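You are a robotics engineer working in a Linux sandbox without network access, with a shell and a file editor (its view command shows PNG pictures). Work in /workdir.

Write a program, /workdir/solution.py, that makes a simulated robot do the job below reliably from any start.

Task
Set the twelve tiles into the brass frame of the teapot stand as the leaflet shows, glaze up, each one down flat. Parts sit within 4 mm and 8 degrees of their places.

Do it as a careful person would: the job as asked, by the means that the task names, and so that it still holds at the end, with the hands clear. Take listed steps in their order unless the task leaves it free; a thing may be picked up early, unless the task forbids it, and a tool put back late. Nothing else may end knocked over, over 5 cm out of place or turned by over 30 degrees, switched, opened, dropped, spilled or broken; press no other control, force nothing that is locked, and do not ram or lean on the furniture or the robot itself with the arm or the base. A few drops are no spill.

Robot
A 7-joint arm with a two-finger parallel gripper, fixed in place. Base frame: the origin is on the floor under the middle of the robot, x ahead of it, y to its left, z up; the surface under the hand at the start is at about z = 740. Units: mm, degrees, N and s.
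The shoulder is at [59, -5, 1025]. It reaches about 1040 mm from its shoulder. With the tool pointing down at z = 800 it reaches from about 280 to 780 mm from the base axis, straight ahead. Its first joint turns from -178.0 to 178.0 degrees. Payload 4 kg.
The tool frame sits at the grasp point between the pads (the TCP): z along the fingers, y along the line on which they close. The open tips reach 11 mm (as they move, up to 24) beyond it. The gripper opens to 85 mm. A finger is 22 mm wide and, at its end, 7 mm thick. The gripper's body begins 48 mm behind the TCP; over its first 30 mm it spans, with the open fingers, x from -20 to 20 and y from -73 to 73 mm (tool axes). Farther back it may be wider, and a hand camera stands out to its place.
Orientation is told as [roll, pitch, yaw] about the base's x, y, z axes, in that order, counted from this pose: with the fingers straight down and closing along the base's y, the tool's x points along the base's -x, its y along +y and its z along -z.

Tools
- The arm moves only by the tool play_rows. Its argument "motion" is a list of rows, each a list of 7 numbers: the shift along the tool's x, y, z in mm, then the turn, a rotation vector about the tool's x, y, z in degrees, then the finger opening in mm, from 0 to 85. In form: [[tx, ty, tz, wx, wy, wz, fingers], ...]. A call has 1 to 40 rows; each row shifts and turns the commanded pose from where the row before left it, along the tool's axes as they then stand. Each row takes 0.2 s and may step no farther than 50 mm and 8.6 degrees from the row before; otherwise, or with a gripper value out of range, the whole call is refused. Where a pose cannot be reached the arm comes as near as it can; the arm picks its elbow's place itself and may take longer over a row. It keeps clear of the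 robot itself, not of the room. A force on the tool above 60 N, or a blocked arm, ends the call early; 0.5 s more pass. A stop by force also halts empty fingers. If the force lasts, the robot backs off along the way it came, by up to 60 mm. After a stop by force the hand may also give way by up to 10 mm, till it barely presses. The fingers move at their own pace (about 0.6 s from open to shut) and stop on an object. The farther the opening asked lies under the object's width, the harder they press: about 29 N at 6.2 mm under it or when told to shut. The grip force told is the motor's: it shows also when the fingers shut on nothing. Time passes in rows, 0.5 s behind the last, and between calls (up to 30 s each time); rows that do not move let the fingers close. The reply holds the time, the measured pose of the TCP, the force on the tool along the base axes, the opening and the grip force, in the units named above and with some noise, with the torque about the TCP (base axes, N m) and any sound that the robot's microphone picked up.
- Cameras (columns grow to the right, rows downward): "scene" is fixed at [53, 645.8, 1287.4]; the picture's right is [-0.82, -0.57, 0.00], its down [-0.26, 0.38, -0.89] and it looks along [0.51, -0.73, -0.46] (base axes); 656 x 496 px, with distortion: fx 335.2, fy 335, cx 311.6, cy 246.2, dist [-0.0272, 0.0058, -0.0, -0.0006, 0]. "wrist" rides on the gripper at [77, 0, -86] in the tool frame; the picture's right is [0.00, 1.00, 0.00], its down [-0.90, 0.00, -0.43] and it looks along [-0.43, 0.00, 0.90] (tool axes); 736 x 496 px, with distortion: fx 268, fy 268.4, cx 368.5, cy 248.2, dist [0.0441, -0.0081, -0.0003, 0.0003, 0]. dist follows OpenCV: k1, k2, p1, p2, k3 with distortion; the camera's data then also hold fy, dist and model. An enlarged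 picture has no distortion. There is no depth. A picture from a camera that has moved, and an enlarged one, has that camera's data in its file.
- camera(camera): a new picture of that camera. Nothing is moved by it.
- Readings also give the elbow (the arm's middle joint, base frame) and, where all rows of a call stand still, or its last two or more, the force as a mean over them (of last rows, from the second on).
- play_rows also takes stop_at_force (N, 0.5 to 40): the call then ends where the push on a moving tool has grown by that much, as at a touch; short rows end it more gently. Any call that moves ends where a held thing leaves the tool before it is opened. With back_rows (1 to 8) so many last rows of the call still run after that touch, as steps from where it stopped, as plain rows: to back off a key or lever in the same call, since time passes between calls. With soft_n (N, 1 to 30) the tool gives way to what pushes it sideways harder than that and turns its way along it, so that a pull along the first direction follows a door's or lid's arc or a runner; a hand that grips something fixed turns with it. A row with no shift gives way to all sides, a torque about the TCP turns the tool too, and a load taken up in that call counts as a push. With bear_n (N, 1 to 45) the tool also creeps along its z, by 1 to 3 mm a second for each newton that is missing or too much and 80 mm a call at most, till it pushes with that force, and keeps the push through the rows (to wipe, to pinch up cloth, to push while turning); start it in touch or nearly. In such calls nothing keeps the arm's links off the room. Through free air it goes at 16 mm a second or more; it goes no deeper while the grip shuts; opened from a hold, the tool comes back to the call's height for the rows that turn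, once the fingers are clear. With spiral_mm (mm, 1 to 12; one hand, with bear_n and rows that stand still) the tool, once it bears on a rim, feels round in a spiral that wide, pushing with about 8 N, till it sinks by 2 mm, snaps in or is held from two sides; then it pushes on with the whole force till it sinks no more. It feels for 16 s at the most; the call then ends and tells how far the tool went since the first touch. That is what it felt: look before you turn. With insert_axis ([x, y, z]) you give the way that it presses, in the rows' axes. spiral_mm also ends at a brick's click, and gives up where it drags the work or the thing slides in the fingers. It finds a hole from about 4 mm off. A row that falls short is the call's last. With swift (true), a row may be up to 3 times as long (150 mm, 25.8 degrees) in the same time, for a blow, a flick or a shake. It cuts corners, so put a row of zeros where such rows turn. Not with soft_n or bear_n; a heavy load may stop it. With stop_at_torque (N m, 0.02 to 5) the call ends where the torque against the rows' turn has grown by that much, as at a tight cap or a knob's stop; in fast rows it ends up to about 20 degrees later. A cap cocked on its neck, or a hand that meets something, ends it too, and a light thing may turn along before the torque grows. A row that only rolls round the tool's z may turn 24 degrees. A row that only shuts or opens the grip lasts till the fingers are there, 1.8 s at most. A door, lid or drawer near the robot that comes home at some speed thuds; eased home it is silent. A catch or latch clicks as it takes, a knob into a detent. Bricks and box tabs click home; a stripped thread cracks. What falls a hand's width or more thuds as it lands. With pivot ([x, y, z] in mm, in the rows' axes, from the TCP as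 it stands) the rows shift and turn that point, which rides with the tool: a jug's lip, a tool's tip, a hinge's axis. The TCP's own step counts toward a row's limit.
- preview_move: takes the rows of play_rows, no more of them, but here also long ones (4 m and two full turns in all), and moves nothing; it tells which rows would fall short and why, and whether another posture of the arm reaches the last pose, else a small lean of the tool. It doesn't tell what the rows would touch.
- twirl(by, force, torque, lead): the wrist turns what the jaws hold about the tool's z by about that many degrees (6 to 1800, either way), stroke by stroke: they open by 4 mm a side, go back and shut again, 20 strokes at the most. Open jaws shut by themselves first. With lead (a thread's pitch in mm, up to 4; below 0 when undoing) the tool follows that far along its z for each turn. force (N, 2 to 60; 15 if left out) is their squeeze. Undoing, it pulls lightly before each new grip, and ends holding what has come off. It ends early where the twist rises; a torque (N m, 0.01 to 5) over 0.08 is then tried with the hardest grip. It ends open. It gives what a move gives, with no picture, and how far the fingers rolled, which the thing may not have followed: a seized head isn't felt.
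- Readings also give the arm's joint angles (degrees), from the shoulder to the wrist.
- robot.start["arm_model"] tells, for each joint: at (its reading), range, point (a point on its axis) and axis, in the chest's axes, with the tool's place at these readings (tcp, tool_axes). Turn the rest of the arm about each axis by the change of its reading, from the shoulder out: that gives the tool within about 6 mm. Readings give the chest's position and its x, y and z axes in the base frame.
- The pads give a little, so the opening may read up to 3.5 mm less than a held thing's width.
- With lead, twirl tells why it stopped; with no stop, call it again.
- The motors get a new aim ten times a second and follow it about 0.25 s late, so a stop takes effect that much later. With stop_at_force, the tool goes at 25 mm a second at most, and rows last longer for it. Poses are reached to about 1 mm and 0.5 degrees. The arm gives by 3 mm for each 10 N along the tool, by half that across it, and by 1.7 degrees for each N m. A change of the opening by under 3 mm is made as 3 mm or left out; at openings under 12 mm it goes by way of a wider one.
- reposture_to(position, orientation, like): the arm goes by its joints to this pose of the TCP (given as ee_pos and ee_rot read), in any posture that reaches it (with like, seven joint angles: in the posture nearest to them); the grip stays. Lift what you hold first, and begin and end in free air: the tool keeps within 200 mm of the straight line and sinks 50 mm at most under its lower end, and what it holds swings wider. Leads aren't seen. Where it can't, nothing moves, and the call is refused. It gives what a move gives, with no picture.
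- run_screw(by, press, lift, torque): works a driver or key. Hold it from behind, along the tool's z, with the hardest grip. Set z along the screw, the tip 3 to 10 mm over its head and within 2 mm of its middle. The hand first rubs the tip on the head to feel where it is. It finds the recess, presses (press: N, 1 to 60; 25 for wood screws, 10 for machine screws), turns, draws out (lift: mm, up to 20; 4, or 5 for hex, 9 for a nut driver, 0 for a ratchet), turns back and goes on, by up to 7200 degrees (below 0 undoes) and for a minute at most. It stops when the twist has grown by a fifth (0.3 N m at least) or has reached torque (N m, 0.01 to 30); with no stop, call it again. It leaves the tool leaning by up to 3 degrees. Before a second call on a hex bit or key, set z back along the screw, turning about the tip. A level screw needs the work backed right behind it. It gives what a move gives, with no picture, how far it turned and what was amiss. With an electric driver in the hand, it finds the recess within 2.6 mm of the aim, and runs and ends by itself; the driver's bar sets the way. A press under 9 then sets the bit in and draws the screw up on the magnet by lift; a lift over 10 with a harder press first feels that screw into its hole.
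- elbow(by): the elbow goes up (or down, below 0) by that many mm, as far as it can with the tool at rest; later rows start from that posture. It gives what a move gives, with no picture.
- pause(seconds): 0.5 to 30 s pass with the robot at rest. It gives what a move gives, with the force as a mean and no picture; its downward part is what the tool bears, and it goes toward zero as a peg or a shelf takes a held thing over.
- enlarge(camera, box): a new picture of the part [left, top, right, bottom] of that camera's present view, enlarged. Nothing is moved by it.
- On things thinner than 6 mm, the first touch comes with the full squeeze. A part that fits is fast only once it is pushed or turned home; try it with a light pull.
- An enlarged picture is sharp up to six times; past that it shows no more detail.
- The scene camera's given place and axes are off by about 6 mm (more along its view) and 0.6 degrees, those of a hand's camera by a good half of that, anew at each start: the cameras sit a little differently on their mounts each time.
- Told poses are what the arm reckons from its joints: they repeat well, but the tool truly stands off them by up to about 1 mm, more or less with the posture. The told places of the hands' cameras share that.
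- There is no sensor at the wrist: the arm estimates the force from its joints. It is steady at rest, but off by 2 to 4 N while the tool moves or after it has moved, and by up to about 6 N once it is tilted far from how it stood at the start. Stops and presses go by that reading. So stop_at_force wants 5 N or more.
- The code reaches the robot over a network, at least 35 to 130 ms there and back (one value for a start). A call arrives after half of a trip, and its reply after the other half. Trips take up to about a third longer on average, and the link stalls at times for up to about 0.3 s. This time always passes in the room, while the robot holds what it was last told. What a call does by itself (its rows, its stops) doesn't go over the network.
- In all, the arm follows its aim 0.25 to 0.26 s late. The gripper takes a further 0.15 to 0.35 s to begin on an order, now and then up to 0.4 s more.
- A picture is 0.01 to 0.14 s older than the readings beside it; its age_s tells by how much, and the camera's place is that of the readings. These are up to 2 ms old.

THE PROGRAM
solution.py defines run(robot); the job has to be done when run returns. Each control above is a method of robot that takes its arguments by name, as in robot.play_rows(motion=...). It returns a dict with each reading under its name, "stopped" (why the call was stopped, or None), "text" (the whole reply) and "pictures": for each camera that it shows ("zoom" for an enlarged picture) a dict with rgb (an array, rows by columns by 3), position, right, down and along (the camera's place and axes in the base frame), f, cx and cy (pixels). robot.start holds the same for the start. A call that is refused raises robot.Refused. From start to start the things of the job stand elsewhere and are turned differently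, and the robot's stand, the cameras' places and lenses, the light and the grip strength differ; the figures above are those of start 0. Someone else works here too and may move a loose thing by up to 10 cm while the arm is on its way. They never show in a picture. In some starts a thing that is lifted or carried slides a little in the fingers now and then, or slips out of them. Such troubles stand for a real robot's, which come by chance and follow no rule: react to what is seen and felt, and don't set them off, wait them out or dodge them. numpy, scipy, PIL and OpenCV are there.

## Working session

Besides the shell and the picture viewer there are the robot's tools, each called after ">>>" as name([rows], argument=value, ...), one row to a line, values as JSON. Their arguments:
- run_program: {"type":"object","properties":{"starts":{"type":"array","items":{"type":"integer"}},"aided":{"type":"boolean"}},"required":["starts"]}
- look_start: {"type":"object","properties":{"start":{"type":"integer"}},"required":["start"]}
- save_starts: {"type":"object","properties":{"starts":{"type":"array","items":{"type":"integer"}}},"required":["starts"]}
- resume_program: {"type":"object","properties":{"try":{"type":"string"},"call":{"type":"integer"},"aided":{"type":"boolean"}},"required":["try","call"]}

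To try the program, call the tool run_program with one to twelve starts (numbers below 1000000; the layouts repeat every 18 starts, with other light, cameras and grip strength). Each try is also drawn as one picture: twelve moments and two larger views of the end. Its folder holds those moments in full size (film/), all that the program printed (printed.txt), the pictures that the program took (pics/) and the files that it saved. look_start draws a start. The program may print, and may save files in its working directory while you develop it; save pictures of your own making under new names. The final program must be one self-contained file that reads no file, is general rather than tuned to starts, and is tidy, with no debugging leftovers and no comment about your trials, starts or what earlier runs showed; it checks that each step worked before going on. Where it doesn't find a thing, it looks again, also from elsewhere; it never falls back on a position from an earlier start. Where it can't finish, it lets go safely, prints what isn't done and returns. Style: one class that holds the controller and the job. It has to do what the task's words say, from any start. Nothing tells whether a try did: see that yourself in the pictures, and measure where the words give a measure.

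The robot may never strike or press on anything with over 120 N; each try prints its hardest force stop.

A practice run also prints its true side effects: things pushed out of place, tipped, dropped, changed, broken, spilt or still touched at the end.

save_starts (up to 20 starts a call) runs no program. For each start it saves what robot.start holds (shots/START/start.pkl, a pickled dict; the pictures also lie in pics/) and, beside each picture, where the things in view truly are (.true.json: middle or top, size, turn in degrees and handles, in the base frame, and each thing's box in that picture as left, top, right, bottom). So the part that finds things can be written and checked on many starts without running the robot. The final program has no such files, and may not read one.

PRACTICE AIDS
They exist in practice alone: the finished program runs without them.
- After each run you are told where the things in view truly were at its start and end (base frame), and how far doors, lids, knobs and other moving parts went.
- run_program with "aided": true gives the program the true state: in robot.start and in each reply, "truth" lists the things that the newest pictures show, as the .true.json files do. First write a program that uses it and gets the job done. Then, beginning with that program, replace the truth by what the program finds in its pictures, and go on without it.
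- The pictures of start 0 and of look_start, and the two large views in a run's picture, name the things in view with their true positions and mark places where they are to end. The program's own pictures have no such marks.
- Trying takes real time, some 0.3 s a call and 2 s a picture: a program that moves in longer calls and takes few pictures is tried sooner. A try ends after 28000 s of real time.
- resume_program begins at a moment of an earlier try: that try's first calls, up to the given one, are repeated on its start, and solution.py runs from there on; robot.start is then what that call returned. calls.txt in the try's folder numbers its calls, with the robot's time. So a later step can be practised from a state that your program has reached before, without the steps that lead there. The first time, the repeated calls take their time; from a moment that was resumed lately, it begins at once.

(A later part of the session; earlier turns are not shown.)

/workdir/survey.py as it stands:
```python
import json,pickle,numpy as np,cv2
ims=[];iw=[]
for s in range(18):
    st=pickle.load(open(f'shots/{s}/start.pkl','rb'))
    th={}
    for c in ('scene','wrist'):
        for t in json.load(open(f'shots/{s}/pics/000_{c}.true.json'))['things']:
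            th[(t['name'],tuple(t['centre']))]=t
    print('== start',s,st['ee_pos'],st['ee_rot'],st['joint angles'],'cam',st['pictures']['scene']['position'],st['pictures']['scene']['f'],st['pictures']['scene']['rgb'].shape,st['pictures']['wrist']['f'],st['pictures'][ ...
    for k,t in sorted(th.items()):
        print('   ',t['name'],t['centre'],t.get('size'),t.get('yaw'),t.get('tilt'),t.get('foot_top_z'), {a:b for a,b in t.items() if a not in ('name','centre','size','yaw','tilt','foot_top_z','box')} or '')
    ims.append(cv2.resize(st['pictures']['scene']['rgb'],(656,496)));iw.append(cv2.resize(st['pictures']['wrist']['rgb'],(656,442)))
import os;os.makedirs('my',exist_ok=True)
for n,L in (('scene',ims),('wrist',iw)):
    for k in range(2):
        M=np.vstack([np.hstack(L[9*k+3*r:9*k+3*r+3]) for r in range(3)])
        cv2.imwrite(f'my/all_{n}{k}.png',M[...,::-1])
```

View /workdir/my/all_scene0.png

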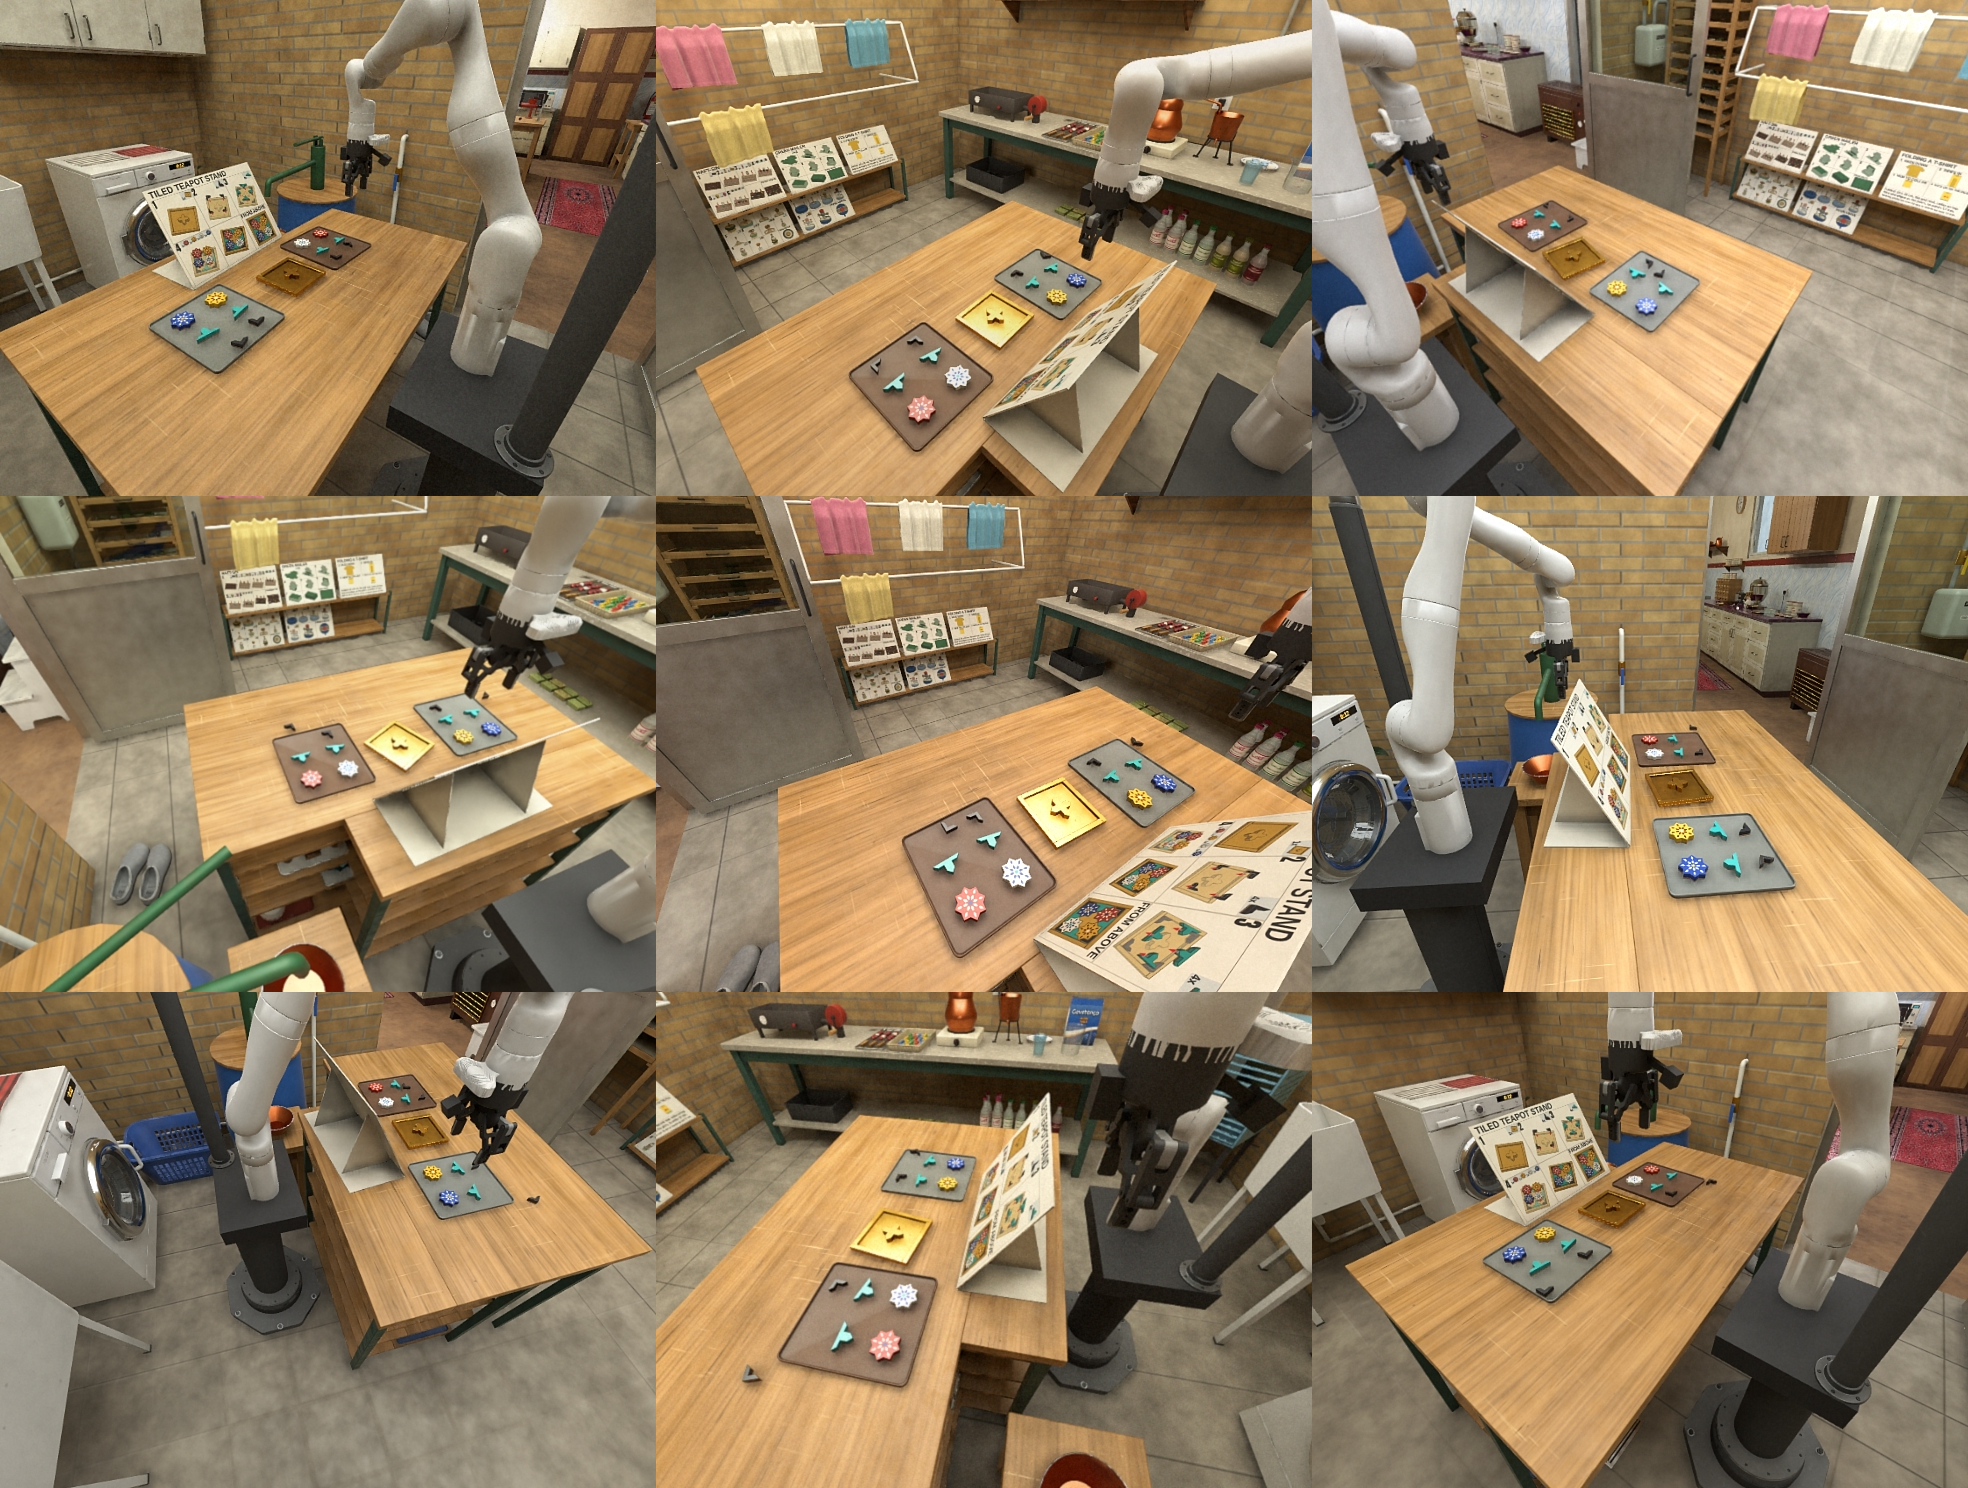

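View /workdir/my/all_wrist0.png

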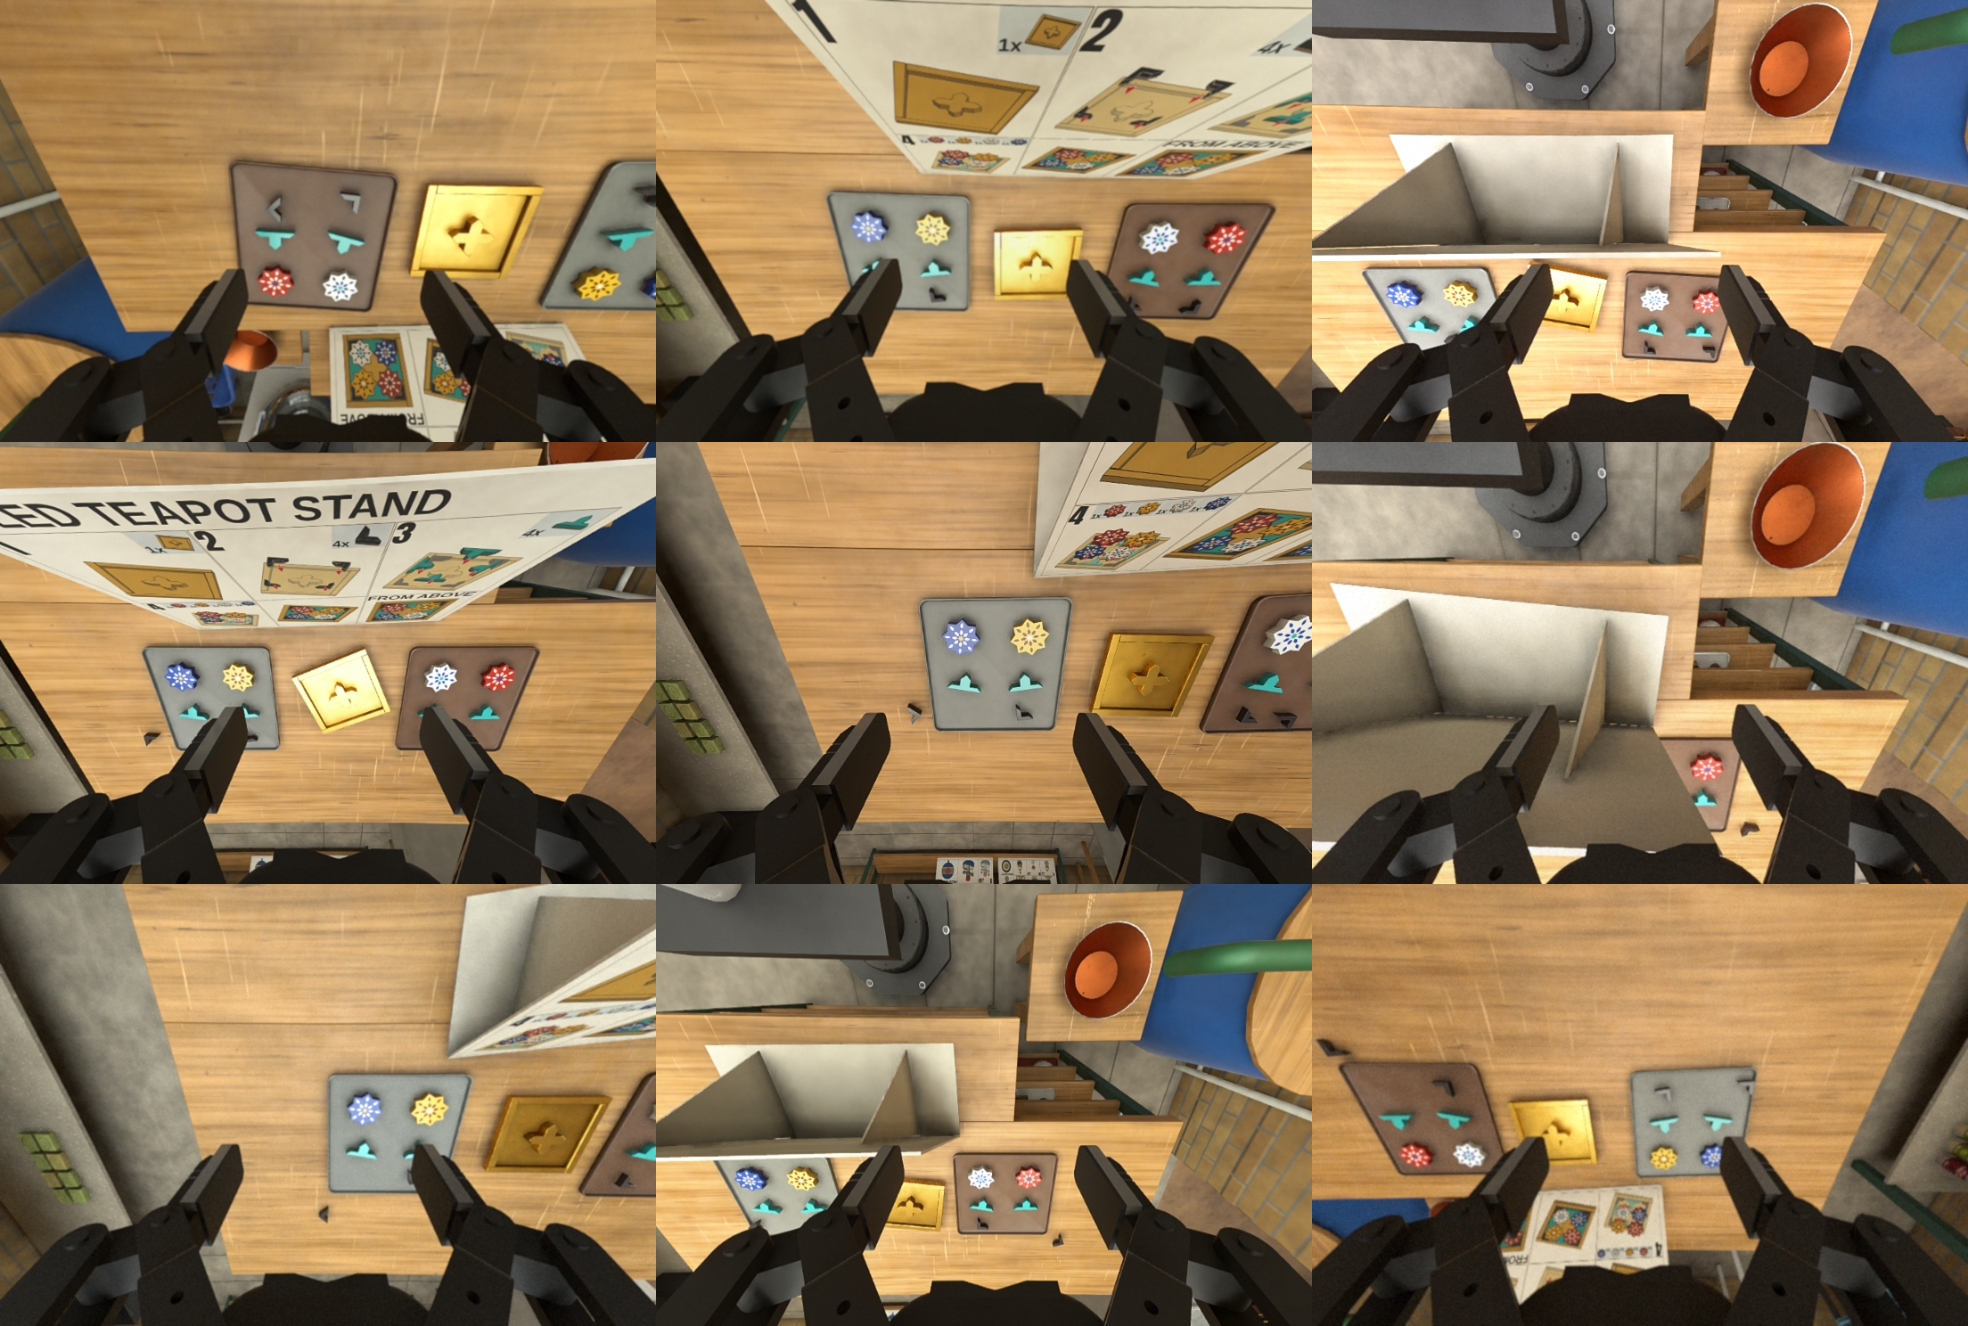

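View /workdir/my/all_scene1.png

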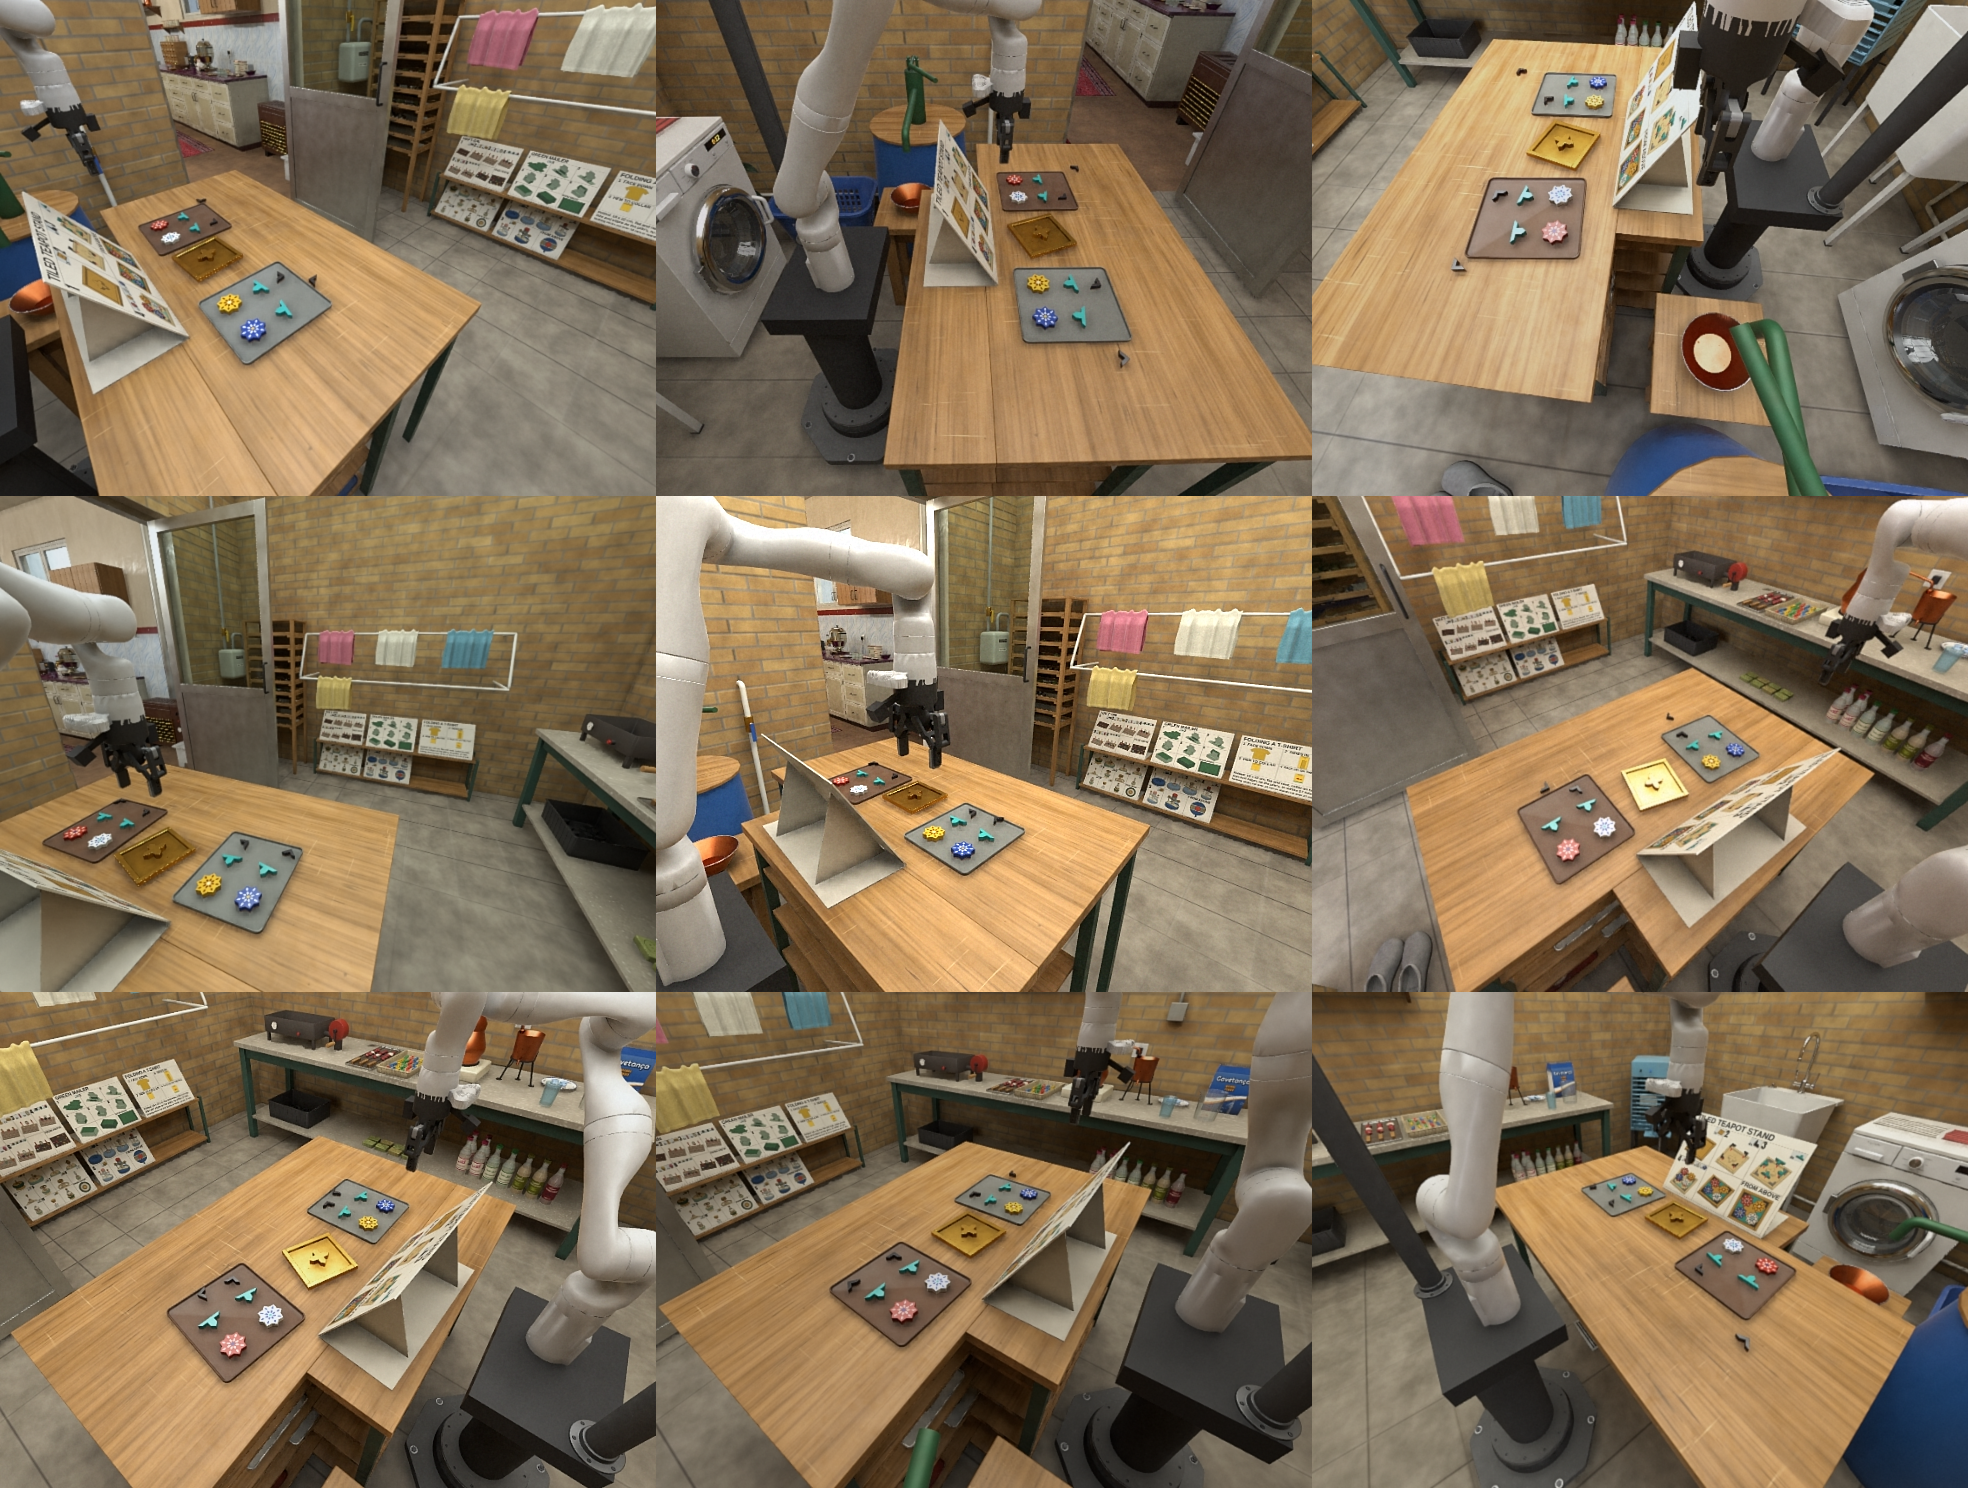

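```bash
cd /workdir; python3 survey.py | grep -E "corner|edge|==" | sed -e 's/\[29.0, 29.0, 15.0\]//; s/\[59.0, 29.0, 15.0\]//; s/black corner tile/C/; s/teal edge tile/E/; s/\.0//g' | awk '/==/{printf "\n%s %s %s: ", $1,$2,$3; next}{printf "%s %s%s%s y%s t%s | ", $1,$2,$3,$4,$5,$6}'
```

```text
== start 0: C [506,265,751] y-73 t0 | C [526,188,751] y-82 t0 | C [535,-206,751] y-97 t0 | C [544,-301,751] y41 t0 | E [589,293,751] y-101 t0 | E [590,192,751] y-81 t0 | E [594,-313,751] y-93 t0 | E [601,-210,751] y-107 t0 | 
== start 1: C [709,-234,751] y-124 t0 | C [713,-82,751] y96 t0 | C [730,305,751] y87 t0 | C [735,406,751] y-179 t0 | E [646,-184,751] y77 t0 | E [649,-84,751] y97 t0 | E [663,305,751] y78 t0 | E [663,407,751] y91 t0 | 
== start 2: C [718,-84,751] y22 t0 | C [727,-31,751] y97 t0 | C [742,348,751] y84 t0 | C [756,480,751] y-90 t0 | E [663,-135,751] y79 t0 | E [663,-34,751] y98 t0 | E [675,351,751] y74 t0 | E [682,454,751] y87 t0 | 
== start 3: C [727,-31,751] y97 t0 | C [730,355,751] y87 t0 | C [742,-241,747] y-6 t0 | C [803,453,747] y93 t0 | E [663,-135,751] y79 t0 | E [663,-35,751] y98 t0 | E [663,355,751] y78 t0 | E [663,457,751] y91 t0 | 
== start 4: C [715,-88,751] y98 t0 | C [716,304,751] y90 t0 | C [723,-296,747] y-129 t0 | C [731,362,751] y-88 t0 | E [644,402,751] y94 t0 | E [650,-92,751] y99 t0 | E [650,300,751] y81 t0 | E [652,-192,751] y80 t0 | 
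== start 5: C [727,-31,751] y97 t0 | C [730,355,751] y87 t0 | C [738,-140,751] y-113 t0 | C [770,569,747] y-12 t0 | E [663,-135,751] y79 t0 | E [663,-35,751] y98 t0 | E [663,355,751] y78 t0 | E [663,457,751] y91 t0 | 
== start 6: C [709,387,751] y-19 t0 | C [727,-81,751] y97 t0 | C [730,306,751] y87 t0 | C [835,-249,747] y43 t0 | E [663,-185,751] y79 t0 | E [663,-84,751] y98 t0 | E [663,305,751] y78 t0 | E [663,408,751] y91 t0 | 
== start 7: C [727,-40,751] y96 t0 | C [730,-184,751] y32 t0 | C [730,355,751] y87 t0 | C [795,547,747] y-160 t0 | E [660,-143,751] y78 t0 | E [662,-42,751] y97 t0 | E [663,355,751] y78 t0 | E [663,457,751] y91 t0 | 
== start 8: C [448,-356,747] y96 t0 | C [519,341,751] y-85 t0 | C [520,-206,751] y-93 t0 | C [534,193,751] y-80 t0 | E [587,-308,751] y-89 t0 | E [587,-205,751] y-102 t0 | E [594,299,751] y-99 t0 | E [598,199,751] y-79 t0 | 
== start 9: C [727,-131,751] y97 t0 | C [730,255,751] y87 t0 | C [779,451,747] y8 t0 | C [797,-210,747] y-94 t0 | E [663,-235,751] y79 t0 | E [663,-135,751] y98 t0 | E [663,255,751] y78 t0 | E [663,357,751] y91 t0 | 
== start 10: C [723,356,751] y88 t0 | C [727,-31,751] y97 t0 | C [728,-245,747] y127 t0 | C [810,539,747] y173 t0 | E [654,457,751] y92 t0 | E [657,354,751] y79 t0 | E [663,-135,751] y79 t0 | E [663,-35,751] y98 t0 | 
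== start 11: C [715,-135,751] y100 t0 | C [738,255,751] y93 t0 | C [764,439,747] y-172 t0 | C [853,-293,747] y86 t0 | E [651,-141,751] y101 t0 | E [657,-242,751] y82 t0 | E [661,350,751] y97 t0 | E [672,248,751] y84 t0 | 
== start 12: C [720,-92,751] y100 t0 | C [720,303,751] y91 t0 | C [732,-230,751] y133 t0 | C [732,438,751] y174 t0 | E [647,401,751] y94 t0 | E [653,299,751] y81 t0 | E [656,-99,751] y101 t0 | E [661,-199,751] y82 t0 | 
== start 13: C [727,-31,751] y97 t0 | C [728,352,751] y91 t0 | C [744,498,751] y-178 t0 | C [752,-119,751] y-146 t0 | E [655,450,751] y95 t0 | E [662,347,751] y82 t0 | E [663,-135,751] y79 t0 | E [663,-35,751] y98 t0 | 
== start 14: C [723,-108,751] y92 t0 | C [730,305,751] y87 t0 | C [803,374,747] y-3 t0 | C [831,-154,747] y-144 t0 | E [650,-205,751] y74 t0 | E [659,-105,751] y93 t0 | E [663,305,751] y78 t0 | E [663,407,751] y91 t0 | 
== start 15: C [727,-104,751] y97 t0 | C [740,302,751] y79 t0 | C [750,-183,751] y-153 t0 | C [766,365,751] y-167 t0 | E [663,-207,751] y79 t0 | E [663,-107,751] y98 t0 | E [674,310,751] y70 t0 | E [687,412,751] y83 t0 | 
== start 16: C [700,-353,747] y-175 t0 | C [720,251,751] y84 t0 | C [725,371,751] y144 t0 | C [727,-131,751] y97 t0 | E [653,254,751] y75 t0 | E [659,356,751] y88 t0 | E [663,-235,751] y79 t0 | E [663,-134,751] y98 t0 | 
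== start 17: C [436,-393,747] y121 t0 | C [530,205,751] y-84 t0 | C [531,-203,751] y-90 t0 | C [532,356,751] y72 t0 | E [594,207,751] y-83 t0 | E [597,-199,751] y-100 t0 | E [597,307,751] y-103 t0 | E [602,-302,751] y-86 t0 | 
```

```bash
cd /workdir; mkdir -p dev; cat > dev/base.py <<'E'
import time, pickle
import numpy as np, cv2
from scipy.spatial.transform import Rotation as Rot
R0=np.diag([-1.,1,-1])
def rot_of(rpy): return Rot.from_euler('xyz',rpy,degrees=True).as_matrix()@R0
def rpy_of(R): return Rot.from_matrix(R@R0).as_euler('xyz',degrees=True)
def Rz(a): return Rot.from_euler('z',a,degrees=True).as_matrix()
def tool(yaw,tilt=0):
    return Rz(yaw)@Rot.from_euler('y',-tilt,degrees=True).as_matrix()@R0
class Bot:
    def __init__(s,robot):
        s.r=robot; s.last=robot.start; s.g=85; s.log=[]
        s.p=np.array(s.last['ee_pos']); s.R=rot_of(s.last['ee_rot'])
    def meas(s): return np.array(s.last['ee_pos']),rot_of(s.last['ee_rot'])
    def rows(s,p,R,g,step=40,turn=7,hold=0):
        p0,Ra=s.p,s.R
        rv=Rot.from_matrix(Ra.T@R).as_rotvec(degrees=True)
        n=max(1,int(np.ceil(max(np.linalg.norm(p-p0)/step,np.linalg.norm(rv)/turn))))
        out=[];Rc=Ra
        for i in range(n):
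            out.append([*(Rc.T@(p-p0)/n),*(rv/n),g]); Rc=Rc@Rot.from_rotvec(rv/n,degrees=True).as_matrix()
        return [[float(v) for v in r] for r in out]+[[0,0,0,0,0,0,g]]*hold
    def go(s,p,R=None,g=None,step=40,turn=7,hold=0,**kw):
        p=np.array(p,float); R=s.R if R is None else R; g=s.g if g is None else g
        s.p,s.R=s.meas()
        rows=s.rows(p,R,g,step,turn,hold)
        t=time.time()
        for i in range(0,len(rows),40):
            s.last=s.r.play_rows(motion=rows[i:i+40],**kw)
        s.g=g
        pm,Rm=s.meas()
        print('go',np.round(p,1),np.round(rpy_of(R),1),'err',np.round(pm-p,2),np.round(Rot.from_matrix(Rm@R.T).as_rotvec(degrees=True),2),'stop',s.last['stopped'],'F',s.last['force'],'w',s.last['grip_width'],'q',s.last['joint angles'],'t',s.last['time'],list(s.last.get('pictures',{})),round(time.time()-t,1))
        s.p,s.R=pm,Rm
        return s.last
    def shot(s,name,cam='wrist',box=None):
        t=time.time()
        r=s.r.camera(camera=cam) if box is None else s.r.enlarge(camera=cam,box=[int(b) for b in box])
        pic=list(r['pictures'].values())[0]
        cv2.imwrite(name+'.png',pic['rgb'][...,::-1])
        pickle.dump(dict(pic=pic,reply={k:v for k,v in r.items() if k!='pictures'},last={k:v for k,v in s.last.items() if k!='pictures'}),open(name+'.pkl','wb'))
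        print('shot',name,pic['rgb'].shape,{k:np.round(v,4) if not isinstance(v,str) else v for k,v in pic.items() if k!='rgb'},list(r),round(time.time()-t,1))
        return pic
def proj(pic,P):
    d=np.atleast_2d(P)-pic['position']
    z=d@pic['along']; x=d@pic['right']/z; y=d@pic['down']/z
    if 'dist' in pic:
        k=pic['dist'];r2=x*x+y*y;s=1+k[0]*r2+k[1]*r2*r2;x=x*s;y=y*s
    return np.stack([pic['cx']+pic['f']*x,pic['cy']+pic.get('fy',pic['f'])*y],1)
def box_of(pic,c,r,h=10):
    P=np.array([[c[0]+a*r,c[1]+b*r,c[2]+e*h] for a in(-1,1) for b in(-1,1) for e in(-1,1)])
    u=proj(pic,P);H,W=pic['rgb'].shape[:2]
    return [max(0,u[:,0].min()),max(0,u[:,1].min()),min(W,u[:,0].max()),min(H,u[:,1].max())]
E
cat > dev/ex1.py <<'E'
def run(robot):
    b=Bot(robot)
    print([m for m in dir(robot) if not m.startswith('_')])
    b.shot('s_leaf','scene',[135,150,290,295])
    b.shot('s_frame','scene',[240,240,345,315])
    # leaflet from the front: camera looks along +x, down
    b.go([560,-10,1000],tool(0,35))
    print(b.last['text'])
    p=b.shot('w_leaf')
    b.shot('z_leaf','wrist',[180,60,560,340])
    # straight down on frame
    def cam_at(c,yaw=0,tilt=-25.5):
        R=tool(yaw,tilt); return np.array(c)-R@np.array([77,0,-86.]),R
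    b.go(*cam_at([583,-26,960]))
    p=b.shot('w_frame'); b.shot('z_frame','wrist',box_of(p,[583,-26,755],85))
    b.shot('z_frame6','wrist',[368-61,248-41,368+61,248+41])
    for n,c in (('corner',[535,-206,759]),('edge',[601,-210,759]),('star',[669,190,759])):
        b.go(*cam_at([c[0],c[1],920]))
        p=b.shot('w_'+n); b.shot('z_'+n,'wrist',box_of(p,c,35))
    b.go([500,-26,800],tool(0,0))
    p=b.shot('w_frame2'); b.shot('z_frame2','wrist',box_of(p,[583,-26,755],80))
    b.go([480,-26,850],tool(0,30))
    p=b.shot('w_frame3'); b.shot('z_frame3','wrist',box_of(p,[583,-26,755],80))
    b.go([480,-26,950],tool(0,0),g=0,hold=5)
    p=b.shot('w_shut'); b.shot('s_hand','scene')
E
cat dev/base.py dev/ex1.py > solution.py
```

```text
(no output)
```

>>> run_program(starts=[0], aided=true)

```text
start 0: the program ran to its end; ended at 20 s after 27 calls; force stops 0; side effects: none; picture: runs/003_start0/film.png
truly, at the start (base frame, mm): brass tile frame middle [583.0, -26.0, 752.0], turned -91.0 degrees; black corner tile middle [506.0, 265.0, 751.0], turned -73.0 degrees; teal edge tile middle [589.0, 293.0, 751.0], turned -101.0 degrees; blue star tile middle [668.0, 296.0, 751.0], turned -97.0 degrees; black corner tile middle [535.0, -206.0, 751.0], turned -97.0 degrees; teal edge tile middle [601.0, -210.0, 751.0], turned -107.0 degrees; white star tile middle [680.0, -213.0, 751.0], turned -104.0 degrees; black corner tile middle [526.0, 188.0, 751.0], turned -82.0 degrees; teal edge tile middle [590.0, 192.0, 751.0], turned -81.0 degrees; yellow star tile middle [669.0, 190.0, 751.0], turned -78.0 degrees; black corner tile middle [544.0, -301.0, 751.0], turned 41.0 degrees; teal edge tile middle [594.0, -313.0, 751.0], turned -93.0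 degrees; red star tile middle [672.0, -319.0, 751.0], turned -102.0 degrees; brown tile tray middle [610.0, -261.0, 745.0], turned -94.0 degrees
truly, at the end (base frame, mm): brass tile frame middle [583.0, -26.0, 752.0], turned -91.0 degrees; black corner tile middle [506.0, 265.0, 751.0], turned -73.0 degrees; teal edge tile middle [589.0, 293.0, 751.0], turned -101.0 degrees; blue star tile middle [668.0, 296.0, 751.0], turned -97.0 degrees; black corner tile middle [535.0, -206.0, 751.0], turned -97.0 degrees; teal edge tile middle [601.0, -210.0, 751.0], turned -107.0 degrees; white star tile middle [680.0, -213.0, 751.0], turned -104.0 degrees; black corner tile middle [526.0, 188.0, 751.0], turned -82.0 degrees; teal edge tile middle [590.0, 192.0, 751.0], turned -81.0 degrees; yellow star tile middle [669.0, 190.0, 751.0], turned -78.0 degrees; black corner tile middle [544.0, -301.0, 751.0], turned 41.0 degrees; teal edge tile middle [594.0, -313.0, 751.0], turned -93.0 degrees; red star tile middle [672.0, -319.0, 751.0], turned -102.0 degrees; brown tile tray middle [610.0, -261.0, 745.0], turned -94.0 degrees; grey tile tray middle [602.0, 243.0, 745.0], turned -89.0 degrees; tile leaflet middle [872.0, -15.0, 873.0], turned -87.0 degrees
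1, 886. ]), 'right': array([-1.2e-03,  1.0e+00,  7.0e-04]), 'down': array([9.005e-01, 8.000e-04, 4.348e-01]), 'along': array([ 0.4348,  0.0011, -0.9005]), 'f': np.float64(661.8), 'cx': np.float64(366.9), 'cy': np.float64(-26.3), 'age_s': np.float64(0.022)} ['stopped', 'text', '2.47 times; it has an f, cx and cy of its own', 'truth', 'pictures'] 0.6
go [480. -26. 850.] [  0. -30.   0.] err [ 0.6  0.  -0.4] [-0.17  0.5  -0.1 ] stop None F [-1.7, 1.4, -0.4] w 85.1 q [-28.5, 25.8, -29.5, 136.6, -47.4, -13.9, -126.0] t 15.6 [] 1.3
shot w_frame3 (496, 736, 3) {'position': array([371.7, -25.8, 886.1]), 'right': array([ 0.0015,  1.    , -0.0022]), 'down': array([0.5726, 0.0009, 0.8198]), 'along': array([ 0.8198, -0.0025, -0.5726]), 'f': np.float64(268.0), 'cx': np.float64(368.5), 'cy': np.float64(248.2), 'fy': np.float64(268.4), 'dist': array([ 0.0441, -0.0081, -0.0003,  0.0003,  0.    ]), 'model': 'radial', 'age_s': np.float64(0.034)} ['stopped', 'text', 'taken', 'truth', 'pictures'] 0.7
shot z_frame3 (499, 736, 3) {'position': array([371.7, -25.8, 886.1]), 'right': array([ 0.0014,  1.    , -0.0018]), 'down': array([5.727e-01, 6.000e-04, 8.198e-01]), 'along': array([ 0.8198, -0.0022, -0.5727]), 'f': np.float64(812.2), 'cx': np.float64(368.0), 'cy': np.float64(250.0), 'age_s': np.float64(0.034)} ['stopped', 'text', '3.03 times; it has an f, cx and cy of its own', 'truth', 'pictures'] 0.6
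go [480. -26. 950.] [0. 0. 0.] err [0.1 0.  0. ] [ 0.1 -0.5  0.1] stop None F [-0.2, 1.7, -0.9] w 0.0 q [31.3, 25.5, 50.0, 101.2, -22.0, 63.0, -153.9] t 19.5 [] 2.7
shot w_shut (496, 736, 3) {'position': array([ 403. ,  -26.8, 1035.1]), 'right': array([-0.0028,  1.    ,  0.002 ]), 'down': array([0.8988, 0.0017, 0.4384]), 'along': array([ 0.4384,  0.003 , -0.8988]), 'f': np.float64(268.0), 'cx': np.float64(368.5), 'cy': np.float64(248.2), 'fy': np.float64(268.4), 'dist': array([ 0.0441, -0.0081, -0.0003,  0.0003,  0.    ]), 'model': 'radial', 'age_s': np.float64(0.03)} ['stopped', 'text', 'taken', 'truth', 'pictures'] 0.9
shot s_hand (496, 656, 3) {'position': array([  53. ,  645.8, 1287.4]), 'right': array([-0.8205, -0.5717,  0.    ]), 'down': array([-0.2615,  0.3753, -0.8892]), 'along': array([ 0.5084, -0.7296, -0.4574]), 'f': np.float64(335.2), 'cx': np.float64(311.6), 'cy': np.float64(246.2), 'fy': np.float64(335.0), 'dist': array([-0.0272,  0.0058, -0.    , -0.0006,  0.    ]), 'model': 'radial', 'age_s': np.float64(0.099)} ['stopped', 'text', 'taken', 'truth', 'pictures'] 0.6
```

```bash
cd /workdir; ls runs/003_start0 runs/003_start0/*/ | head -90; grep -v ^shot runs/003_start0/printed.txt; cat runs/003_start0/calls.txt | cut -c1-150
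```

```text
runs/003_start0:
calls.txt
film
film.png
pics
printed.txt
s_frame.pkl
s_frame.png
s_hand.pkl
s_hand.png
s_leaf.pkl
s_leaf.png
solution.py
w_corner.pkl
w_corner.png
w_edge.pkl
w_edge.png
w_frame.pkl
w_frame.png
w_frame2.pkl
w_frame2.png
w_frame3.pkl
w_frame3.png
w_leaf.pkl
w_leaf.png
w_shut.pkl
w_shut.png
w_star.pkl
w_star.png
z_corner.pkl
z_corner.png
z_edge.pkl
z_edge.png
z_frame.pkl
z_frame.png
z_frame2.pkl
z_frame2.png
z_frame3.pkl
z_frame3.png
z_frame6.pkl
z_frame6.png
z_leaf.pkl
z_leaf.png
z_star.pkl
z_star.png

runs/003_start0/film/:
00_0s.png
01_0s.png
02_7s.png
03_7s.png
04_13s.png
05_13s.png
06_20s.png
07_20s.png
08_20s.png
09_20s.png
10_20s.png
11_20s.png

runs/003_start0/pics/:
000_scene.json
000_scene.png
000_wrist.json
000_wrist.png
001_zoom.json
001_zoom.png
002_zoom.json
002_zoom.png
004_wrist.json
004_wrist.png
005_zoom.json
005_zoom.png
007_wrist.json
007_wrist.png
008_zoom.json
008_zoom.png
009_zoom.json
009_zoom.png
012_wrist.json
012_wrist.png
013_zoom.json
013_zoom.png
015_wrist.json
015_wrist.png
016_zoom.json
016_zoom.png
018_wrist.json
018_wrist.png
019_zoom.json
['Refused', 'start']
go [ 560.  -10. 1000.] [  0. -35.   0.] err [0.3 0.3 0.4] [-0.16  0.   -0.21] stop None F [-1.9, 0.9, 1.9] w 85.1 q [20.6, 9.6, 25.9, 117.5, -18.3, 19.6, -161.1] t 2.1 [] 1.2
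time: 2.1
ee_pos: [560.3, -9.7, 1000.4]
ee_rot: [-0.2, -35.0, -0.1]
force: [-1.9, 0.9, 1.9]
torque: [-0.03, -0.25, -0.17]
grip_width: 85.1
finger_force: 0.1
joint angles: [20.6, 9.6, 25.9, 117.5, -18.3, 19.6, -161.1]
elbow: [129.9, 19.9, 1439.1]
joints allow a turn about the tool's z of: [60.0, -360.0]
chest position: [0.1, -0.1, 1024.8]
chest axes: [[1.0, 0.0001, 0.0], [-0.0001, 1.0, 0.0], [0.0, 0.0, 1.0]]
go [615.5 -26.  849.2] [ 0.  25.5  0. ] err [ 0.52 -0.3  -0.33] [ 0.27  0.1  -0.03] stop None F [-0.1, 1.5, -0.7] w 85.1 q [4.4, 66.3, 24.9, 37.8, -18.6, 104.1, -169.0] t 4.7 [] 1.6
go [ 567.5 -206.   809.2] [ 0.  25.5  0. ] err [ 0.12 -0.7   0.67] [ 0.27 -0.3  -0.03] stop None F [-0.2, 0.5, -1.6] w 85.1 q [-9.3, 65.7, 25.9, 47.7, -13.1, 93.2, -152.3] t 6.6 [] 1.1
go [ 633.5 -210.   809.2] [ 0.  25.5  0. ] err [-6.28  1.   -1.03] [-0.36  0.1   0.07] stop None F [-2.0, 0.5, -1.4] w 85.1 q [-14.9, 81.3, 25.4, 8.7, -16.0, 114.9, -159.4] t 8.1 [] 0.9
go [701.5 190.  809.2] [ 0.  25.5  0. ] err [-4.418e+01 -2.351e+02 -1.300e-01] [-0.27  0.    0.03] stop None F [-1.8, 0.9, -2.1] w 85.1 q [-2.8, 83.0, 22.0, 4.1, -19.4, 118.6, -175.0] t 10.3 [] 1.4
go [500. -26. 800.] [0. 0. 0.] err [-0.4 -0.9  0.7] [ 0.1 -0.4  0. ] stop None F [0.4, 1.2, -1.3] w 85.1 q [18.0, 39.5, 32.3, 107.6, -31.1, 41.5, -147.7] t 13.3 [] 2.0
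go [480. -26. 850.] [  0. -30.   0.] err [ 0.6  0.  -0.4] [-0.17  0.5  -0.1 ] stop None F [-1.7, 1.4, -0.4] w 85.1 q [-28.5, 25.8, -29.5, 136.6, -47.4, -13.9, -126.0] t 15.6 [] 1.3
go [480. -26. 950.] [0. 0. 0.] err [0.1 0.  0. ] [ 0.1 -0.5  0.1] stop None F [-0.2, 1.7, -0.9] w 0.0 q [31.3, 25.5, 50.0, 101.2, -22.0, 63.0, -153.9] t 19.5 [] 2.7
1 0.1 s enlarge
2 0.2 s enlarge
3 2.1 s play_rows
4 2.2 s camera
5 2.3 s enlarge
6 4.7 s play_rows
7 4.8 s camera
8 4.9 s enlarge
9 5.0 s enlarge
10 6.6 s play_rows
11 6.7 s camera
12 6.8 s enlarge
13 8.1 s play_rows
14 8.1 s camera
15 8.2 s enlarge
16 10.3 s play_rows
17 10.3 s camera
18 10.4 s enlarge
19 13.3 s play_rows
20 13.4 s camera
21 13.5 s enlarge
22 15.6 s play_rows
23 15.7 s camera
24 15.8 s enlarge
25 19.5 s play_rows
26 19.6 s camera
27 19.6 s camera
```

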